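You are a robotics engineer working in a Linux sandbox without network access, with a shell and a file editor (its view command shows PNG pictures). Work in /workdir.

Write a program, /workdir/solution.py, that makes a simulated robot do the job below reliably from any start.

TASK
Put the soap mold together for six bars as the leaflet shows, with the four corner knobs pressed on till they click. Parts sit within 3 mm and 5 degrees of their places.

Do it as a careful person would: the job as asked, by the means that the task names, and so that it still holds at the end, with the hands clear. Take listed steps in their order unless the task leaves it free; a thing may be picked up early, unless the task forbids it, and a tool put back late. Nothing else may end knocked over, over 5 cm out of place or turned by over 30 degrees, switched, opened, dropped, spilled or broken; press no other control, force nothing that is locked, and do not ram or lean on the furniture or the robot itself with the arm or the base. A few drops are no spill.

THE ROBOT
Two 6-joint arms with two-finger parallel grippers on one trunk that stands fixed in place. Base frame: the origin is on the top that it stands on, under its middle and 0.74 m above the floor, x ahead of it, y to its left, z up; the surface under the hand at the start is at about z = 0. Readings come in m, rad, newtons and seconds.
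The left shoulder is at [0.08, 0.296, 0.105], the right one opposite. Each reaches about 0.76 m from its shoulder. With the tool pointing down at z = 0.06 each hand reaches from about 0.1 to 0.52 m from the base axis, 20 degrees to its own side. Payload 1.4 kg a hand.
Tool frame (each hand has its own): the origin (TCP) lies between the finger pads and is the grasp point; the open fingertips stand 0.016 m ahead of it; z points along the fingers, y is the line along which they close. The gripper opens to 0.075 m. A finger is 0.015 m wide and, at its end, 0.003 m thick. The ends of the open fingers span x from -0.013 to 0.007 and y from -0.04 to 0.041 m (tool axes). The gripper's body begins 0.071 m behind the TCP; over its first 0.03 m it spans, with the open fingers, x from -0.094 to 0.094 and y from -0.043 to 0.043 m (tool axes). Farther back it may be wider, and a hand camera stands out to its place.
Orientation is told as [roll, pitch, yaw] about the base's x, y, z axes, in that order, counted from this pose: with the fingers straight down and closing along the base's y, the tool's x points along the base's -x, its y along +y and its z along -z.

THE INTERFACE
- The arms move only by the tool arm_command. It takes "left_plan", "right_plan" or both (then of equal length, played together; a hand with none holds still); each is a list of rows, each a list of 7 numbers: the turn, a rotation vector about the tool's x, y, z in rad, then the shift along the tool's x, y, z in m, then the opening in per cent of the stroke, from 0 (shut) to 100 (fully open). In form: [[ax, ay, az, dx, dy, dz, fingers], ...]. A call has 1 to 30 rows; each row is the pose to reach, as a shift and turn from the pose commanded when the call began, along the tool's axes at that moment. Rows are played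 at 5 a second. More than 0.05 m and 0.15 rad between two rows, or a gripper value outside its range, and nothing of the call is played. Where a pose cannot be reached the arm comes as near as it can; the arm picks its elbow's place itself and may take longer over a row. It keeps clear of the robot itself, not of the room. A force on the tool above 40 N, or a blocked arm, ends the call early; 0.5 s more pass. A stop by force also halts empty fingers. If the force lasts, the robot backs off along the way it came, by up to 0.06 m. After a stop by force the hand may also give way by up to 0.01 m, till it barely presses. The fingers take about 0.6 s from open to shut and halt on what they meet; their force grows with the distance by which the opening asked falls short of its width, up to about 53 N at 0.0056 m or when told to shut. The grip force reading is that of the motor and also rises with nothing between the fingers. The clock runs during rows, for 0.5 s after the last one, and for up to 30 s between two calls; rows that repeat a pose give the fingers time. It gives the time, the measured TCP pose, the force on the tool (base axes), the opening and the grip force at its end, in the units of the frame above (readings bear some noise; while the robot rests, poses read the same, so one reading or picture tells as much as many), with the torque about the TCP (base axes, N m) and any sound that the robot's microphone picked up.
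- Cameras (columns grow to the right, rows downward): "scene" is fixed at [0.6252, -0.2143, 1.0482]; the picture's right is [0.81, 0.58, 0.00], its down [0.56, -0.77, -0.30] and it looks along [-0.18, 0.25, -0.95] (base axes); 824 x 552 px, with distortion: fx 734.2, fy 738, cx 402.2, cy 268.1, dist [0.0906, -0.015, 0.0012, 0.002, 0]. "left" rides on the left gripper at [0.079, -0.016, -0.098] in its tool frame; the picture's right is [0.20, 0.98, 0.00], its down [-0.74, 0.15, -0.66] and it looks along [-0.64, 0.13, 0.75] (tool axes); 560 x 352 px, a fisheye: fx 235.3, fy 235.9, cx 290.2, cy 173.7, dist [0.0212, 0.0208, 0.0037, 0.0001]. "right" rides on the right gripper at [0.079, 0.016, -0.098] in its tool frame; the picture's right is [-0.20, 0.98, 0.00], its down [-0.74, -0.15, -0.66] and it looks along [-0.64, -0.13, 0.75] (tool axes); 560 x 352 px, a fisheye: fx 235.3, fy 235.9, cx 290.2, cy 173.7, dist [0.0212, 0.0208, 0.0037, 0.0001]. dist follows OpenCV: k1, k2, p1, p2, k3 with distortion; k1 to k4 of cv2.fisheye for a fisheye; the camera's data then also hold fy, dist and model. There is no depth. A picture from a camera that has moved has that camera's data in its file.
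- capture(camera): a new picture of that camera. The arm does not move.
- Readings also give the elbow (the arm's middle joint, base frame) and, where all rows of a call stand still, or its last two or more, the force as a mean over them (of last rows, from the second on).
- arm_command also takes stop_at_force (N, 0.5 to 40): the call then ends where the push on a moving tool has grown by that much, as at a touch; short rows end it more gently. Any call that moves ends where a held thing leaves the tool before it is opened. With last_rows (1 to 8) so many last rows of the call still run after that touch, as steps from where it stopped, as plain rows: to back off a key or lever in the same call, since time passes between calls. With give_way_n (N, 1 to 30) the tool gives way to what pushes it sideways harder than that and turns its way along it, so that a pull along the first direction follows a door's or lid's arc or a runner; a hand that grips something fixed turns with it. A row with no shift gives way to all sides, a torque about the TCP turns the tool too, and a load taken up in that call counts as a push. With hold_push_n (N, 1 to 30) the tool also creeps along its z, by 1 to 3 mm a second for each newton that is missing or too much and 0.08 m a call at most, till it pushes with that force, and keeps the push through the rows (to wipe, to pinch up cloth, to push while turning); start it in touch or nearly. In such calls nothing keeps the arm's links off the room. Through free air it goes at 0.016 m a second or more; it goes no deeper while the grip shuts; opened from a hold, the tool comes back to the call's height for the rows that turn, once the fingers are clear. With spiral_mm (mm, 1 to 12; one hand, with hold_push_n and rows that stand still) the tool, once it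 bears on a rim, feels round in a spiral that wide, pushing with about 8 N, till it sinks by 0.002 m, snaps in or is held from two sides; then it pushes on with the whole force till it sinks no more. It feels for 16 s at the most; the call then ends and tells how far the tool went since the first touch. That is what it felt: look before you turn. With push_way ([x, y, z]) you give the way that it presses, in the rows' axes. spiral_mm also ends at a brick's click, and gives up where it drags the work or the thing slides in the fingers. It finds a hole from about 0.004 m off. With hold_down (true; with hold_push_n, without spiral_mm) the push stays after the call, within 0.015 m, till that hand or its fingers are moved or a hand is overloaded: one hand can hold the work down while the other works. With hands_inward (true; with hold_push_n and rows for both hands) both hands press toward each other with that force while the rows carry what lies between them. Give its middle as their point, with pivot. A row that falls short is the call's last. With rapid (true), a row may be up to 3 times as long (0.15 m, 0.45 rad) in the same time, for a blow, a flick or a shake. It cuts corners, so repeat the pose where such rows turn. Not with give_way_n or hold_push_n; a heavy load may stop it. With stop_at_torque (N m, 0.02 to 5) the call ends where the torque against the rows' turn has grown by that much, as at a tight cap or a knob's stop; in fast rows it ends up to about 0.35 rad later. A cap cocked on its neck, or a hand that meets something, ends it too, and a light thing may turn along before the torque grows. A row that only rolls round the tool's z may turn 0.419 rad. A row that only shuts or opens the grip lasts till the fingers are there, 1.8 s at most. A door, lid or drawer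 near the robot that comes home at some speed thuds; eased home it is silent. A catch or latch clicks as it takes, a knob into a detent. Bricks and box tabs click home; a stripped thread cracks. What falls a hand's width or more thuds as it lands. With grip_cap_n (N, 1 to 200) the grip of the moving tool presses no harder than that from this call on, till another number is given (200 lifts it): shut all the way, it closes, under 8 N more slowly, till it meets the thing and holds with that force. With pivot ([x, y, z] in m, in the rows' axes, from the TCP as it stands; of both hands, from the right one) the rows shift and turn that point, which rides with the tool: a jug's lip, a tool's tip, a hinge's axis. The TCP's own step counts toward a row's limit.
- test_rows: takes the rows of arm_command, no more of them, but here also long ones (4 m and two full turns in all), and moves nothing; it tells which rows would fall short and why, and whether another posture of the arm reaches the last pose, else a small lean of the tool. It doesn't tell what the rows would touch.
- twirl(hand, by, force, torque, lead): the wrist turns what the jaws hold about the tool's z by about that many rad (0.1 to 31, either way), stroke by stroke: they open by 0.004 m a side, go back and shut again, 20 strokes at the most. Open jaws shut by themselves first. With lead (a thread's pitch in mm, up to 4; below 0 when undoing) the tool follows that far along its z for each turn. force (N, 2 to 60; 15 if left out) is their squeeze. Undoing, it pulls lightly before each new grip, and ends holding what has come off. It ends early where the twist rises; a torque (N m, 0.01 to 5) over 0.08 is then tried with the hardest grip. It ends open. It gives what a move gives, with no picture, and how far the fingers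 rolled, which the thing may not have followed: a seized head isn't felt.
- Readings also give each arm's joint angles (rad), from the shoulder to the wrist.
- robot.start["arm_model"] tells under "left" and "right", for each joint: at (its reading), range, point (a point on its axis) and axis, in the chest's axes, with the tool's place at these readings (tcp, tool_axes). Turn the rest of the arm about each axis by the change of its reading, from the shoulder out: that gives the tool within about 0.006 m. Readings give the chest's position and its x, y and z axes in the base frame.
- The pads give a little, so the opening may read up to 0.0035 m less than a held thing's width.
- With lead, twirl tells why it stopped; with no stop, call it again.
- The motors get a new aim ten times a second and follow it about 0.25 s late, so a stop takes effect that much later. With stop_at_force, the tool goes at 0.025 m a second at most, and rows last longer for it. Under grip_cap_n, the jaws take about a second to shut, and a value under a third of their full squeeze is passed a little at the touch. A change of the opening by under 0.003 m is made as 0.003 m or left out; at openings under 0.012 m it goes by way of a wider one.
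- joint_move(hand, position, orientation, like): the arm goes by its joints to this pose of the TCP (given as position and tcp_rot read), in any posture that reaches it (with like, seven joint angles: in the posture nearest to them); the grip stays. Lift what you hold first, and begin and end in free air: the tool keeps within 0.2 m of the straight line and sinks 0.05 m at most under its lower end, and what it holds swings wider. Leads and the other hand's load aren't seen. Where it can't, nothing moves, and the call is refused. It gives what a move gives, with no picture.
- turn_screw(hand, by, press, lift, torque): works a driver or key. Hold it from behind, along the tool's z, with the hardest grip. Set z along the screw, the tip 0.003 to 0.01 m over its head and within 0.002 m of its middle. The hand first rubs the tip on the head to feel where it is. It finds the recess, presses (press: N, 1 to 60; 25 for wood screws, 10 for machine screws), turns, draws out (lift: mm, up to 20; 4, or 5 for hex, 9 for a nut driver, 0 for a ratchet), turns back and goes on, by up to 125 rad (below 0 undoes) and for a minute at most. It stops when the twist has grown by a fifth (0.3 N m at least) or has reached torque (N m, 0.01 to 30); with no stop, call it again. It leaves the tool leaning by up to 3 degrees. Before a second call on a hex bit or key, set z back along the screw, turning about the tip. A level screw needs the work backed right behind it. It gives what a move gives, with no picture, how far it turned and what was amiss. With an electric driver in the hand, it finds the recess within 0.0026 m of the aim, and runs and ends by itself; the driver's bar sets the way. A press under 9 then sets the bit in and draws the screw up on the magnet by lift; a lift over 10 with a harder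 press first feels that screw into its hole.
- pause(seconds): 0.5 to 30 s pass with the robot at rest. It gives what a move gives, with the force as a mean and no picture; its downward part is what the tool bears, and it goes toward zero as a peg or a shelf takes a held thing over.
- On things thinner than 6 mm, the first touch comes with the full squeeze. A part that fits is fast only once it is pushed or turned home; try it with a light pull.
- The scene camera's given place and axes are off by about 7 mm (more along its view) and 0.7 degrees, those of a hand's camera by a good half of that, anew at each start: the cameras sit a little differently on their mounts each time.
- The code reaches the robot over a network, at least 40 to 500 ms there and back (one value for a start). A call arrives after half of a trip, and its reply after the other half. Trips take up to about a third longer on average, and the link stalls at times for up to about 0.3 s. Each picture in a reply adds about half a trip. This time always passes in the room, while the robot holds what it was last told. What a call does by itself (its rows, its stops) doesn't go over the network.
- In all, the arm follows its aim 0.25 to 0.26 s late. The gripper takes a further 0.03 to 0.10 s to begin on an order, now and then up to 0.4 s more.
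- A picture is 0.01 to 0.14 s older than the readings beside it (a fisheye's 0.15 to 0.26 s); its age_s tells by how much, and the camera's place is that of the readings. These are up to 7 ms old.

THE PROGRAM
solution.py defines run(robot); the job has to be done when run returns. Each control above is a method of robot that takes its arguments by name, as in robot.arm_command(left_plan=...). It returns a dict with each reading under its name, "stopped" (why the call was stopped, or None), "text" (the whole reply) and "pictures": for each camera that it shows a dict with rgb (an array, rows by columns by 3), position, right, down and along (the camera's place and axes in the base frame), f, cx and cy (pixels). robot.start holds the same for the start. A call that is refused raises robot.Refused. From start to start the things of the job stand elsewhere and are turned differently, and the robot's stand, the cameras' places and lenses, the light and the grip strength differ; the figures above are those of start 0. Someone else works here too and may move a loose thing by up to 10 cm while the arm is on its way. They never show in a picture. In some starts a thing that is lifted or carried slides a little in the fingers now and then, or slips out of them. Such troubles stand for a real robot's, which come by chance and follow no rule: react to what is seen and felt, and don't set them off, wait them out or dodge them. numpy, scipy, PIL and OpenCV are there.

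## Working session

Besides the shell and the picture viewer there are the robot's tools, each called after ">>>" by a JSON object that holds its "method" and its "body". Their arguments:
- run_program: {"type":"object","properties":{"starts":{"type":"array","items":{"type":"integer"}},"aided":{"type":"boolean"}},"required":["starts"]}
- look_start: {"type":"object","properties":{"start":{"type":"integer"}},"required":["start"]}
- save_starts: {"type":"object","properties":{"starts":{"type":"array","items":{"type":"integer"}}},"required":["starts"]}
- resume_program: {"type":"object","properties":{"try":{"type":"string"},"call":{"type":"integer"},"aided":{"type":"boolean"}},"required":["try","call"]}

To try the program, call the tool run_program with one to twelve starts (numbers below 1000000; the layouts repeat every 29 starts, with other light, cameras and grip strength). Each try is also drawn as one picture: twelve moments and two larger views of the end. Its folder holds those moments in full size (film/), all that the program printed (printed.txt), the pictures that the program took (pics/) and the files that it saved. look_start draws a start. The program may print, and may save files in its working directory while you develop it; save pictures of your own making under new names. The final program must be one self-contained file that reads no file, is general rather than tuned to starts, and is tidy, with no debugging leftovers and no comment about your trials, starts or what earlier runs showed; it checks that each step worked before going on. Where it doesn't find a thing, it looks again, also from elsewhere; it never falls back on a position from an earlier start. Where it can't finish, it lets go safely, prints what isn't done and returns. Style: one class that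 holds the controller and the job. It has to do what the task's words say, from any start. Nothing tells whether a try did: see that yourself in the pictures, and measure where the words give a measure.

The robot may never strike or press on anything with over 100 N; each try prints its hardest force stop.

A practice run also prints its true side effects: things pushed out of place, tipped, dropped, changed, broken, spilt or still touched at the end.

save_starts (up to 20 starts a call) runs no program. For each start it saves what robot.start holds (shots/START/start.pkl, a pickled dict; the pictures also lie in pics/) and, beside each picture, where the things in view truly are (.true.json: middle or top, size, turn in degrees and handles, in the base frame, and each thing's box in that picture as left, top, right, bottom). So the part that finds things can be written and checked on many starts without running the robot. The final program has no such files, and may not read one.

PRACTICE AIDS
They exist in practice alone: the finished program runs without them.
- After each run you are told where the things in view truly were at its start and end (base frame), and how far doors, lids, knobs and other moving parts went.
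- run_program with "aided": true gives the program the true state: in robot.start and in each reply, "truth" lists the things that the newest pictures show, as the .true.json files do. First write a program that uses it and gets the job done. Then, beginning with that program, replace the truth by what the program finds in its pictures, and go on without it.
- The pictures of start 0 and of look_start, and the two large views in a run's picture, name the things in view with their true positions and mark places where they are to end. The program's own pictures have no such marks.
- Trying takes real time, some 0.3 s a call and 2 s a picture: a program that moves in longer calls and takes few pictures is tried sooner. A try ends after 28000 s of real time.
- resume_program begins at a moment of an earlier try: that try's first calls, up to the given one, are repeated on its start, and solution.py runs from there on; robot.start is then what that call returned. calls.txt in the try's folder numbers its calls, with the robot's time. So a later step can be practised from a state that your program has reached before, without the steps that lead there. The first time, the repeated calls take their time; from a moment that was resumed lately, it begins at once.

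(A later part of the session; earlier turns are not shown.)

```bash
cd /workdir; wc -l src/*.py; cat dev/build.sh; cat src/a_head.py
```

```text
   569 src/a_head.py
   450 src/b_see.py
   339 src/c_move.py
   748 src/d_job.py
     4 src/e_tail.py
  2110 total
#!/bin/bash
cd /workdir
if [ "$1" = final ]; then cat src/[a-e]_*.py > solution.py; else cat src/[a-e]_*.py dev/hook.py $1 > solution.py; fi
python3 -m py_compile solution.py && wc -l solution.py
"""Puts the six-bar soap mold together: long walls, short walls, long divider, cross dividers, corner knobs.

Everything the cameras see is matched edge by edge against a model of the parts. One Kalman filter holds the poses
of the things together with the errors of the arms and cameras, so each look also calibrates the arm that took it.
"""
from itertools import product
from types import SimpleNamespace as Data

import cv2
import numpy as np
from numpy.linalg import inv, norm
from scipy.spatial.transform import Rotation

MM, DEG = 1e-3, np.pi / 180
X, Y, Z = 0, 1, 2
EYE = np.eye(4)
SIGNS = (-1, 1)


def mesh(*ranges):
    """All combinations of the values, one a row."""
    return np.array(list(product(*ranges)), float)


def piecewise(function, rows, size=400):
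    """Applies a function to many rows a few at a time, which spares memory."""
    return np.concatenate([function(rows[first:first + size]) for first in range(0, max(len(rows), 1), size)])


# ---------------------------------------------------------------- poses (all of these also take stacks of poses)

def shift(x=0., y=0., z=0.):
    place = np.stack(np.broadcast_arrays(x, y, z), -1)
    pose = np.tile(EYE, place.shape[:-1] + (1, 1))
    pose[..., :3, 3] = place
    return pose


def spin(axis, angle):
    pose = np.tile(EYE, np.shape(angle) + (1, 1))
    i, j = (axis + 1) % 3, (axis + 2) % 3
    pose[..., i, i] = pose[..., j, j] = np.cos(angle)
    pose[..., j, i] = np.sin(angle)
    pose[..., i, j] = -pose[..., j, i]
    return pose


def planar(x, y, yaw, z=0.):
    return shift(x, y, z) @ spin(Z, yaw)


def from_vector(vector):
    """The pose that a rotation vector followed by a position stands for."""
    pose = shift(*np.moveaxis(vector[..., 3:], -1, 0))
    pose[..., :3, :3] = Rotation.from_rotvec(vector[..., :3]).as_matrix()
    return pose


def to_vector(pose):
    return np.concatenate([Rotation.from_matrix(pose[..., :3, :3]).as_rotvec(), pose[..., :3, 3]], -1)


def carry(pose, points):
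    return points @ pose[..., :3, :3].swapaxes(-1, -2) + pose[..., None, :3, 3]


def yaw_of(pose):
    return np.arctan2(pose[..., 1, 0], pose[..., 0, 0])


def level(pose):
    return planar(*pose[:2, 3], yaw_of(pose))


def wrap(angle, period=2 * np.pi):
    return (angle + period / 2) % period - period / 2


def between(start, end, share):
    """Poses on the straight way from start to end."""
    return start @ from_vector(np.multiply.outer(share, to_vector(inv(start) @ end)))


def spread(turn, move):
    """Standard deviations of a pose, from degrees about and millimetres along its axes."""
    return np.r_[np.broadcast_to(turn, 3) * DEG, np.broadcast_to(move, 3) * MM]


# ---------------------------------------------------------------- the arms

SIDE, OTHER = {'left': 1, 'right': -1}, {'left': 'right', 'right': 'left'}
FEET = np.array([(0.06, 0.3, 0), (0.06, -0.3, 0), (0, 0, 0)])
BODY = [(FEET[2] + [0.015, 0, 0], FEET[2] + [-0.13, 0, 0.6], 0.048)] + [rod for foot in FEET[:2] for rod in (
    (foot, foot + [0, 0, 0.106], 0.068), (foot + [0, -0.073, 0.031], foot + [0, 0.073, 0.031], 0.05))]
DOWN = np.diag([-1., 1., -1., 1.])
AXES = [Z, Y, Y, Y, X, Z]
LINKS = [shift(0.02), shift(z=0.264), shift(-0.06, 0, 0.245), shift(z=0.074), shift(z=0.0353), shift(0.044, 0, 0.131)]
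LOWEST = np.array([-2.57, -1.53, 0.33, -1.53, -1.53, -2.05])
HIGHEST = np.array([2.57, 2.05, 3.05, 1.53, 1.53, 2.05])
STIFFNESS = np.array([80, 80, 80, 10, 10, 10])


def root_of(hand):
    return np.array([0.06, 0.3 * SIDE[hand], 0.105])


def pointing(yaw, tilt):
    """The tool turned to a heading and tipped that far forward from straight down."""
    return spin(Z, yaw) @ spin(Y, -np.asarray(tilt)) @ DOWN


def arm_frames(hand, joints):
    """The frames of the six joints and of the tool."""
    pose, frames = shift(*root_of(hand)), []
    for index, (axis, link) in enumerate(zip(AXES, LINKS)):
        frames.append(pose @ spin(axis, joints[..., index]))
        pose = frames[-1] @ link
    return np.stack(frames + [pose], -3)


def joints_for(hand, pose):
    """Elbow-up joint angles for a tool pose; out of reach, those of the stretched arm."""
    wrist = pose[..., :3, 3] - 0.1663 * pose[..., :3, Z] - 0.044 * pose[..., :3, X] - root_of(hand)
    heading = np.arctan2(wrist[..., Y], wrist[..., X])
    turn = spin(Z, -heading) @ pose
    pitch = np.arctan2(turn[..., 0, 2], turn[..., 2, 2]) % (2 * np.pi)
    out = np.hypot(wrist[..., X], wrist[..., Y]) - 0.02 - 0.074 * np.sin(pitch)
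    up = wrist[..., Z] - 0.074 * np.cos(pitch)
    upper, fore = 0.264, np.hypot(0.245, 0.06)
    bend = np.arccos(np.clip((out ** 2 + up ** 2 - upper ** 2 - fore ** 2) / (2 * upper * fore), -1, 1))
    shoulder = np.arctan2(out, up) - np.arctan2(fore * np.sin(bend), upper + fore * np.cos(bend))
    elbow = bend + np.arctan2(0.06, 0.245)
    return np.stack([heading, shoulder, elbow, pitch - shoulder - elbow, -np.arcsin(np.clip(turn[..., 1, 2], -1, 1)),
                     np.arctan2(turn[..., 1, 0], turn[..., 1, 1])], -1)


def windup(hand, joints, point, force):
    """How far the soft joints have to be commanded beyond their place to push with a force at a point."""
    links = arm_frames(hand, joints)
    return np.cross(links[range(6), :3, AXES], point - links[:6, :3, 3]) @ force / STIFFNESS


def slack(joints):
    """How far the tightest joint is from its limit; the elbow counts half, as it straightens fast."""
    return np.minimum((joints - LOWEST) * [1, 1, 0.5, 1, 1, 1], HIGHEST - joints).min(-1)


def gripper_boxes(gap):
    """The fingers, slice by slice, and the gripper's body, in the tool frame."""
    slices = ((16, 6, -6, 3), (6, -6, -16, 6), (-6, -18, -26, 11), (-18, -30, -36, 17), (-30, -44, -48, 24),
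              (-44, -60, -54, 25))
    fingers = [(far, 8, side * gap / MM / 2, side * (gap / MM / 2 + thick), back, front)
               for front, back, far, thick in slices for side in SIGNS]
    return as_boxes(fingers + [(-94, 7, -45, 45, -100, -60)])


def arm_balls(hand, joints, gap):
    """Balls that cover an arm: their middles and radii, the fingers' first."""
    fingers = [(x, side * (gap / MM / 2 + y), z, radius) for side in SIGNS for x, y, z, radius in
               ((2, 1, 12, 4), (-4, 2, 2, 5), (3, 2, 2, 5), (-12, 4, -10, 7), (1, 4, -10, 7), (-22, 7, -24, 10),
                (-2, 7, -24, 10), (-34, 12, -44, 15), (-8, 12, -44, 15))]
    body = [(x, y, -84, 28) for x in (-72, -20) for y in (-24, 24)]
    camera = [(81, -16 * SIDE[hand], -101, 22), (45, -10 * SIDE[hand], -105, 14), (-44, 0, -128, 40)]
    links = {6: fingers + body + camera, 4: [(0, 0, 0, 42)], 3: [(0, 0, 0, 42)],
             2: [(0, 0, 0, 50), (-55, 0, 60, 42), (-60, 0, 120, 36), (-60, 0, 180, 36)],
             1: [(0, 0, 130, 42), (0, 0, 195, 42)]}
    frames = arm_frames(hand, joints)
    middles = [carry(frames[..., link, :, :], np.array(balls)[:, :3] * MM) for link, balls in links.items()]
    return np.concatenate(middles, -2), np.array([ball[3] for balls in links.values() for ball in balls]) * MM


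# ---------------------------------------------------------------- shapes (dimensions in millimetres)

def as_boxes(rows):
    """Rows of (x, x, y, y, z, z) as pairs of lowest and highest corners in metres."""
    return np.sort(np.array(rows, float).reshape(-1, 3, 2), 2).swapaxes(1, 2) * MM


def along_lines(lines, step=MM):
    """Points along line segments, with the step from each to the next."""
    points, steps = [], []
    for start, end in lines:
        count = max(1, round(norm(end - start) / step))
        points.append(start + np.outer((np.arange(count) + 0.5) / count, end - start))
        steps.append(np.tile((end - start) / count, (count, 1)))
    return np.concatenate(points), np.concatenate(steps)


def solid(rows, plain=()):
    """A union of boxes with points on its edges. The plain boxes only hide and obstruct."""
    boxes, unit, lines = as_boxes(rows), np.eye(3, dtype=bool), []
    for (low, high), axis in product(boxes, range(3)):
        for pick in product((False, True), repeat=2):
            start = np.where(np.insert(pick, axis, False), high, low)
            lines.append((start, np.where(unit[axis], high, start)))
    points, steps = along_lines(lines)
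    across = np.roll(steps > 0, 1, 1), np.roll(steps > 0, 2, 1)
    filled = 0
    for a, b in product(SIGNS, SIGNS):
        probe = (points + 0.1 * MM * (a * across[0] + b * across[1]))[:, None]
        filled = filled + ((probe > boxes[:, 0]) & (probe < boxes[:, 1])).all(2).any(1)
    edge = filled % 2 == 1
    return Data(points=points[edge], steps=steps[edge], boxes=as_boxes(list(rows) + list(plain)), kind='solid')


def wireframe(lines, rows=()):
    points, steps = along_lines(np.array(lines, float).reshape(-1, 2, 3) * MM)
    return Data(points=points, steps=steps, boxes=as_boxes(rows), kind='wire')


def plate(thickness, *bands):
    """An upright plate along x, standing on z = 0, from bands (x, x, z, z) that are mirrored about its middle."""
    shape = solid([(side * x0, side * x1, -thickness / 2, thickness / 2, z0, z1)
                   for x0, x1, z0, z1 in bands for side in SIGNS])
    shape.half = shape.boxes[..., X].max()
    shape.thickness, shape.inside = thickness * MM, mesh(np.linspace(-0.8, 0.8, 25) * shape.half, [0], range(5, 46, 5))
    shape.inside[:, Z] *= MM
    return shape


def base_shape():
    rows, pins = [(-110, 110, -76, 76, 3, 22)], []
    post = [(-6, 10, -6, 10)] + [fin for s in SIGNS for fin in ((-14, -6, 3.9 * s, 7.1 * s), (3.9 * s, 7.1 * s, -14, -6))]
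    for a, b in product(SIGNS, SIGNS):
        rows += [(a * (90 + x0), a * (90 + x1), b * (56 + y0), b * (56 + y1), 22, 72.5) for x0, x1, y0, y1 in post]
        pins.append((a * 87, a * 93, b * 53, b * 59, 72.5, 83))
    return solid(rows, pins)


def leaflet_shape():
    """The leaflet's easel: the outline of its printed face, and steps that enclose it."""
    corners = [(-210, -90, 3), (210, -90, 3), (210, 55, 262), (-210, 55, 262)]
    steps = [(-210, 210, -97 + 147 * z / 265, 97, z, z + 26.5) for z in np.arange(10) * 26.5]
    return wireframe([corners[i - 1] + corners[i] for i in range(4)], steps)


def finger_shape(hand):
    """The outline of the open fingers as their own camera sees it."""
    lines = np.array([(-0.3, 37, 15.4, -51.3, 39.2, -48.8), (7.6, 40.8, 9, 7.3, 45.4, -15.2),
                      (7.8, 45.4, -15.4, 7.7, 61.5, -53.9), (-1.9, -34.5, 11.6, -42.1, -36.4, -34.4),
                      (8.8, -37.8, 7.9, 8.1, -42.2, -12.6), (8.8, -41, -12.6, 8.6, -55.4, -46.6),
                      (7.4, -57.9, -47, 7.8, -57.9, -67.1), (6.5, -14.1, -63.7, 5.7, -2.7, -63.5),
                      (-0.9, 0.6, -70.2, -0.9, 28.7, -70.2), (9.7, 36.7, 9.1, 9.6, 39.3, 9.5),
                      (9.3, -37.6, 9.7, 8.9, -34.5, 10.3)])
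    return wireframe(lines * np.tile([1, -SIDE[hand], 1], 2))


FLOOR, POST_TOP, PIN_TOP, BOARD_TOP = 22 * MM, 72.5 * MM, 83 * MM, 10 * MM
KNOB_RADIUS, KNOB_HALF = 14.5 * MM, 8.5 * MM
WIDTH, MIDDLE = 50 * MM, shift(z=25 * MM)
POSTS = np.array([(a * 90 * MM, b * 56 * MM, POST_TOP) for a, b in product(SIGNS, SIGNS)])
KNOB = Data(boxes=as_boxes([(-13.5, 13.5, -7, 7, -8.5, 8.5), (-7, 7, -13.5, 13.5, -8.5, 8.5),
                            (-11, 11, -11, 11, -8.5, 8.5)]), kind='knob', thickness=2 * KNOB_RADIUS)
KNOBS = [f'knob {index}' for index in range(4)]
PLATES = {
    'long wall': plate(6, (0, 83, 0, 35.7), (0, 26.35, 35.7, 50), (31.65, 83, 35.7, 50)),
    'short wall': plate(6, (0, 49, 0, 35.7), (2.65, 49, 35.7, 50)),
    'long divider': plate(4, (0, 86.3, 0, 24.6), (0, 26.4, 24.6, 50), (31.6, 86.3, 24.6, 50), (86.3, 93, 36.3, 50)),
    'cross divider': plate(4, (2.65, 52.15, 0, 25.8), (0, 52.15, 25.8, 50), (52.15, 59, 36.3, 50), (0, 16.8, 50, 70))}
STANDS = {
    'long board': [(kind, planar(0, y * MM, 0, BOARD_TOP)) for kind, y in
                   (('long wall', -65), ('long wall', 5), ('long divider', 75))],
    'short board': [(kind, planar(x * MM, 45 * MM, 90 * DEG, BOARD_TOP)) for kind, x in
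                    (('short wall', -72), ('short wall', -20), ('cross divider', 32), ('cross divider', 84))]}
SEATS = {
    'long wall': [planar(0, side * 56 * MM, 0, FLOOR) for side in SIGNS],
    'short wall': [planar(side * 90 * MM, 0, 90 * DEG, FLOOR) for side in SIGNS],
    'long divider': [planar(0, 0, 0, FLOOR)],
    'cross divider': [planar(side * 29 * MM, 0, 90 * DEG, FLOOR) for side in SIGNS],
    'knob': [shift(*post + [0, 0, KNOB_HALF]) for post in POSTS]}


def clips_of(part):
    """The board that a plate comes on, and its pose there."""
    board = 'long board' if part.startswith('long') else 'short board'
    return board, STANDS[board][int(part[-1])][1]


def board_shape(name):
    """A parts board with the clips that its plates stand in."""
    rows = [(-115, 115, -120, 120, 0, 10)]
    for (kind, stand), a, b in product(STANDS[name], SIGNS, SIGNS):
        half = PLATES[kind].thickness / MM / 2
        clip = np.array([(a * 27.4, b * (half + 1.4), 0), (a * 42.6, b * (half + 7.2), 14)])
        rows.append((carry(stand, clip * MM) / MM).T.round(3).ravel())
    return solid(rows)


def knob_outline(eye):
    """Points on the edges of a knob that is seen from the eye, with their steps."""
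    angles = np.linspace(0, 2 * np.pi, 90, endpoint=False)
    outward = np.c_[np.cos(angles), np.sin(angles), 0 * angles]
    radius, half = KNOB_RADIUS - 0.3 * MM, KNOB_HALF - 0.4 * MM  # its rims are rounded
    near = outward @ eye > radius
    points, steps = [], []
    for side in SIGNS:
        rim = outward[near | (side * eye[Z] > half)]
        points.append(radius * rim + [0, 0, side * half])
        steps.append(np.cross([0, 0, MM], rim))
    for flank in radius * outward[near != np.roll(near, 1)]:
        more = along_lines([(flank - [0, 0, half], flank + [0, 0, half])])
        points.append(more[0])
        steps.append(more[1])
    return np.concatenate(points), np.concatenate(steps)


def knob_height(tilt):
    """How high a knob's middle is over what it rests on."""
    return KNOB_RADIUS * abs(np.sin(tilt)) + KNOB_HALF * abs(np.cos(tilt))


def hidden(points, eye, boxes, skin=0.2 * MM):
    """Which of the points the boxes hide from the eye."""
    def crossed(ends, boxes):
        ray = (eye - ends)[:, None] + 1e-12
        a, b = (boxes[:, 0] + skin - ends[:, None]) / ray, (boxes[:, 1] - skin - ends[:, None]) / ray
        enter, leave = np.minimum(a, b).max(2), np.maximum(a, b).min(2)
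        return ((enter < leave) & (leave > 0) & (enter < 1)).any(1)

    suspect = crossed(points, np.array([[boxes[:, 0].min(0), boxes[:, 1].max(0)]]))
    suspect[suspect] = crossed(points[suspect], boxes)
    return suspect


def distance_to(boxes, points):
    """Signed distance from each point to the nearest box."""
    beyond = np.maximum(boxes[:, 0] - points[..., None, :], points[..., None, :] - boxes[:, 1])
    return (norm(np.maximum(beyond, 0), axis=-1) + np.minimum(beyond.max(-1), 0)).min(-1)


def distance_to_rod(points, start, end):
    share = np.clip((points - start) @ (end - start) / norm(end - start) ** 2, 0, 1)
    return norm(points - start - share[..., None] * (end - start), axis=-1)


# ---------------------------------------------------------------- pictures

def camera_pose(shot):
    pose = shift(*shot['position'])
    pose[:3, :3] = Rotation.from_matrix(np.c_[shot['right'], shot['down'], shot['along']]).as_matrix()
    return pose


def develop(camera, shot):
    """A picture with its lens data and a smoothed copy in which dark and bright edges weigh more alike."""
    rgb = np.asarray(shot['rgb'], np.float32)
    return Data(camera=camera, lens=shot, rgb=rgb, size=np.array(rgb.shape[1::-1]), wanted=True, gaps=None, odds={},
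                smooth=cv2.GaussianBlur(rgb, (0, 0), 0.7))


def project(picture, points):
    """Pixels of points that are given in the camera's frame."""
    lens = picture.lens
    k = lens['dist']
    x, y, z = np.moveaxis(points, -1, 0)
    if lens['model'] == 'fisheye':
        radius = np.hypot(x, y) + 1e-9
        angle = np.arctan2(radius, z)
        square = np.minimum(angle * angle, 2.5)
        scale = angle * (1 + square * (k[0] + square * (k[1] + square * (k[2] + square * k[3])))) / radius
        u, v = x * scale, y * scale
    else:
        x, y = x / np.maximum(z, 1e-3), y / np.maximum(z, 1e-3)
        square = np.minimum(x * x + y * y, 1.5)
        scale = 1 + square * (k[0] + square * (k[1] + square * k[4]))
        u = x * scale + 2 * k[2] * x * y + k[3] * (square + 2 * x * x)
        v = y * scale + k[2] * (square + 2 * y * y) + 2 * k[3] * x * y
    return np.stack([lens['f'] * u + lens['cx'], lens['fy'] * v + lens['cy']], -1)


def in_view(picture, pixels):
    inside = ((pixels > 2) & (pixels < picture.size - 3)).all(-1)
    if picture.lens['model'] == 'fisheye':
        inside &= norm(pixels - [picture.lens['cx'], picture.lens['cy']], axis=-1) < 1.15 * picture.lens['f']
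    return inside


def sample(image, pixels, how=cv2.INTER_LINEAR):
    return cv2.remap(image, pixels.astype(np.float32), None, how, borderMode=cv2.BORDER_REPLICATE)


def nearest_edges(picture, pixels, normals, reach):
    """For each pixel, how far along its normal the best edge lies, and how clear that edge is (0 to 1)."""
    offsets = np.arange(-reach - 1, reach + 1.01, 0.5)
    line = pixels[:, None] + offsets[:, None] * normals[:, None]
    tangent = normals[:, None, ::-1] * [1, -1]
    profile = sum(sample(picture.smooth, line + side * tangent, cv2.INTER_CUBIC) for side in (-1, 0, 1)) / 3
    slope = np.sqrt(((profile[:, 2:] - profile[:, :-2]) ** 2).mean(2))
    before, peak, after, offsets = slope[:, :-2], slope[:, 1:-1], slope[:, 2:], offsets[2:-2]
    merit = np.where((peak > before) & (peak >= after), np.sqrt(peak), 0) * np.exp(-(offsets / reach) ** 2 / 0.72)
    best = np.arange(len(pixels)), merit.argmax(1)
    fine = 0.25 * (before - after)[best] / np.minimum((before - 2 * peak + after)[best], -1e-6)
    clear = np.clip((peak[best] - 1) / 5, 0, 1) * (merit[best] > 0)
    return offsets[best[1]] + np.clip(fine, -0.5, 0.5), clear


def edge_gaps(picture):
    """For eight directions of the normal, each pixel's distance to the next wanted edge of about that direction."""
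    if picture.gaps is None:
        image = cv2.GaussianBlur(picture.smooth, (0, 0), 0.8)
        dx, dy = cv2.Sobel(image, -1, 1, 0), cv2.Sobel(image, -1, 0, 1)
        edges = (cv2.Canny(dx.astype(np.int16), dy.astype(np.int16), 14, 32, L2gradient=True) > 0) & picture.wanted
        angle = np.arctan2(2 * (dx * dy).sum(2), (dx * dx - dy * dy).sum(2)) / 2
        picture.gaps = np.stack([
            cv2.distanceTransform(np.uint8(~edges | (abs(wrap(angle - k * np.pi / 8, np.pi)) > 0.36)), cv2.DIST_L2, 3)
            for k in range(8)])
    return picture.gaps


def edge_odds(picture, blur, pixels, normals):
    """How much nearer than usual some pixels are to an edge that has about their normal."""
    if blur not in picture.odds:
        near = np.exp(-0.5 * (np.minimum(edge_gaps(picture), 50) / blur) ** 2)
        picture.odds[blur] = np.float16(near - 0.7 * np.stack([cv2.blur(layer, (41, 41)) for layer in near]))
    sector = np.int32(np.round(np.arctan2(normals[..., 1], normals[..., 0]) * 8 / np.pi)) % 8
    column, row = np.moveaxis(np.int32(np.clip(pixels + 0.5, 0, picture.size - 1)), -1, 0)
    return np.float32(picture.odds[blur][sector, row, column]) * in_view(picture, pixels)


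def changed(picture, before):
    """Where a picture differs from an earlier one of the same view."""
    change = cv2.GaussianBlur(abs(picture.smooth - before.smooth).max(2), (0, 0), 1.5)
    return change > 2 * np.median(change) + 5


def plate_support(picture, shape, views, blur):
    """How well a picture's edges bear out the outline of a plate's face, for many poses of it before the camera."""
    face, views = np.flatnonzero(shape.points[:, Y] > 0.499 * shape.thickness)[::5], np.float32(views)
    pixels, ahead = (project(picture, carry(views, np.float32(shape.points[face] + step)))
                     for step in (0, shape.steps[face]))
    normals = (ahead - pixels)[..., ::-1] * [-1, 1]
    lengths = norm(normals, axis=-1) + 1e-9
    facing = abs((views[:, :3, Y] * views[:, :3, 3]).sum(1)) / norm(views[:, :3, 3], axis=1)
    return (edge_odds(picture, blur, pixels, normals) * lengths).mean(1) / lengths.max(1) * np.minimum(0.7 + facing, 1)


def colour_cues(rgb, table):
    """Per pixel, how much it looks like the boards' wood, the walls' green, white plastic or print, and its darkness."""
    red, green, blue = np.moveaxis(np.float32(rgb / table), -1, 0) + 0.05
    grey = np.minimum(green, 1.15 * blue)
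    paper = cv2.morphologyEx(grey, cv2.MORPH_CLOSE, np.ones((9, 9)))
    return {'wood': np.clip(np.minimum(red - blue, 4 * (red - green) + 0.2) / red / 0.4, 0, 1),
            'green': np.clip((green - np.maximum(red, blue)) / green / 0.12, 0, 1),
            'white': np.clip(np.log(np.minimum(red, grey)), -0.1, 0.5),
            'print': np.clip((paper - grey) / paper / 0.15 - 0.3, 0, 1) * np.clip((paper - 0.95) / 0.15, 0, 1),
            'dark': -np.log(np.maximum(red, np.maximum(green, blue)))}


def rim_pattern(cue, height, half_x, half_y, width=0.015):
    """Patches (cue, height, x, y, half sizes, weight) that favour a rectangle which has the cue and ends there."""
    return [patch for side, out in product(SIGNS, SIGNS) for patch in (
        (cue, height, side * (half_x + out * width / 2), 0, width / 2, half_y, -out / 4),
        (cue, height, 0, side * (half_y + out * width / 2), half_x, width / 2, -out / 4))]


def board_pattern(name):
    walls = [(stand[:2, 3], abs(stand[:2, X]) * PLATES[kind].half + 0.006) for kind, stand in STANDS[name]
             if 'wall' in kind]
    return rim_pattern('wood', BOARD_TOP, 0.115, 0.12) + [('green', 0.045, *at, *half, 0.3) for at, half in walls]


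PATTERNS = {
    'base': rim_pattern('white', FLOOR, 0.11, 0.076) + [('print', FLOOR, 0, 0, 0.12, 0.09, -0.5)],
    'long board': board_pattern('long board'),
    'short board': board_pattern('short board'),
    'leaflet': [('white', 0, 0, -0.09 - out * 0.01, 0.21, 0.01, -out) for out in SIGNS]
    + [('print', 0, 0, -0.135, 0.21, 0.04, -3)]
    + [patch for z in (0.03, 0.06, 0.09, 0.15, 0.2) for patch in (
        ('print', z, 0, 0.555 * z - 0.097, 0.2, 0.016, 1), ('print', z, -0.24, 0.555 * z - 0.097, 0.025, 0.016, -0.2),
        ('print', z, 0.24, 0.555 * z - 0.097, 0.025, 0.016, -0.2))]}
SHAPES = {'base': base_shape(), 'long board': board_shape('long board'), 'short board': board_shape('short board'),
          'leaflet': leaflet_shape()}
PLAY, TOOL_PLAY = np.full(6, 0.3 * DEG), spread(0.1, 0.8)
IN_CLIPS = spread((1.5, 0.1, 0.5), (1.5, 0.6, 0.1))
GRIPPED = spread((0.8, 0.4, 0.8), (0.8, 1, 0.8))
SLIPPED, SLID = spread((2, 5, 2), (4, 1, 4)), spread((1, 12, 1), (12, 0.5, 15))
IN_HAND, CREEP = spread((0.2, 0.05, 0.2), 0.2), spread((0, 0, 0.1), (0.2, 0.2, 0))
GOOD_FIT = 0.45

# ---------------------------------------------------------------- grips

TILTS = np.arange(25, 56, 5) * DEG
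GRIP_AT = {'long wall': -0.048, 'short wall': -0.016, 'long divider': -0.05, 'cross divider': -0.03}
EDGE_AT = {'long wall': (0.012, 0.068), 'short wall': (0.026, 0.037), 'long divider': (0.012, 0.07),
           'cross divider': (0.041,)}
HALF_TURNS = spin(Z, np.array([0, np.pi]))
HOVER = 0.075
COMFORT = 0.2
PRESS_TILTS = np.arange(10, 36, 5) * DEG
KNOB_TILTS = np.arange(-35, 46, 5) * DEG
ANY_TILTS = np.arange(-130, 131, 10) * DEG
HEADINGS = np.arange(0, 360, 15) * DEG
KNOB_GAP, TIGHT_GAP = 0.046, 0.037
SPARE = 0.026
LEAN = 11 * DEG
FETCH_ZONE = as_boxes([(-115, 190, -110, 110, 0, 10), (-115, 115, -120, 120, 0, 10)])
SHELF = 0.6
FOLDED, PEERING = (-0.55, 1.4, 1.35, 0, 0), (-0.3, 1.76, 1.41, 0, 0)


def plate_grips(kind):
    """Tool poses in a plate's frame, by end and tilt. From there the hand camera sees along the plate."""
    return HALF_TURNS[:, None] @ shift(GRIP_AT[kind], 0, 0.042) @ pointing(0, TILTS)


def loose_grips(kind):
    """All tool poses in a plate's frame that may pick it up: by its faces from top or foot, or by its long edges."""
    shape = PLATES[kind]
    places = [side * x for x in EDGE_AT[kind] + (GRIP_AT[kind],) for side in SIGNS]
    x, roll, tilt = mesh(places, np.arange(4) * np.pi / 2, np.arange(-35, 56, 10) * DEG).T
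    by_faces = abs(np.cos(roll)) > 0.5
    depth = np.where(by_faces, 17 * MM, -shape.thickness / 2 - 2 * MM)
    tips = shift(4 * MM * np.sign(-tilt), 0, -16 * MM) * ~by_faces[:, None, None] + EYE * by_faces[:, None, None]
    grips = MIDDLE @ spin(X, roll) @ shift(x, 0, depth) @ pointing(0, tilt) @ tips
    return np.concatenate(HALF_TURNS[:, None] @ grips)


def by_edges(grip):
    """Whether the fingers close on a plate's edges."""
    return abs(grip[..., Z, Y]) > 0.7


def well_held(kind, grips):
    """Whether tool poses in a plate's frame are near enough to the usual grips to put it into the mold."""
    off = inv(plate_grips(kind).reshape(-1, 4, 4)) @ grips[..., None, :, :]
    return ((off[..., Z, Z] > np.cos(8 * DEG)) & (off[..., X, X] > 0) & (norm(off[..., :3, 3], axis=-1) < 0.014)).any(-1)


def heading_to(hand, places):
    away = places - root_of(hand)
    return np.arctan2(away[..., Y], away[..., X])


def pinching(places, headings, tilts, depth=3 * MM):
    """Tool poses that have the middle of a knob that deep between the fingertips."""
    return shift(*np.moveaxis(places, -1, 0)) @ pointing(headings, tilts) @ shift(-2 * MM, 0, depth - 16 * MM)


def backed(tools, distance):
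    """Tool poses drawn back by about a distance, half along the fingers and half upward in their plane."""
    return tools @ shift(distance / 2 * tools[..., Z, X], 0, distance / 2 * (tools[..., Z, Z] - 1))


def rim_of(name):
    """Points round the foot of the base or of a board."""
    low, high = SHAPES[name].boxes[0]
    corners = np.array([(low[X], low[Y]), (high[X], low[Y]), (high[X], high[Y]), (low[X], high[Y])])
    corners = np.c_[corners, np.full(4, 0.008)]
    return np.r_[corners, along_lines(zip(corners, np.roll(corners, 1, 0)), 0.025)[0]]


def pushed(board, length, turn, steps=8):
    """Where a board slides, step by step, when it is pushed at its back and steered round by a turn at first."""
    poses, step = [board], length / steps
    for turned in np.diff(np.clip(turn, *np.outer(SIGNS, 6 * step * np.arange(steps + 1)))):
        poses.append(poses[-1] @ planar(step, step * turned / 2, turned))
    return np.array(poses)


def towed(base, post, moves, swing=1.1, steps=8):
    """Where the base slides, step by step, while a post is moved straight: by (x, y, sense of the grip's twist)."""
    grip, yaw, poses = carry(base, post[None])[:, :2], np.full(len(moves), yaw_of(base)), []
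    step = moves[:, :2] / steps
    for _ in range(steps):
        lever = spin(Z, yaw)[:, :2, :2] @ post[:2]
        trail = (lever[:, X] * step[:, Y] - lever[:, Y] * step[:, X]) / (0.13 ** 2 + post[:2] @ post[:2])
        yaw, grip = yaw + swing * (trail + 1.4 * moves[:, 2] * norm(step, axis=1)), grip + step
        poses.append(planar(*grip.T, yaw) @ shift(-post[X], -post[Y]))
    return np.stack(poses, 1)
```

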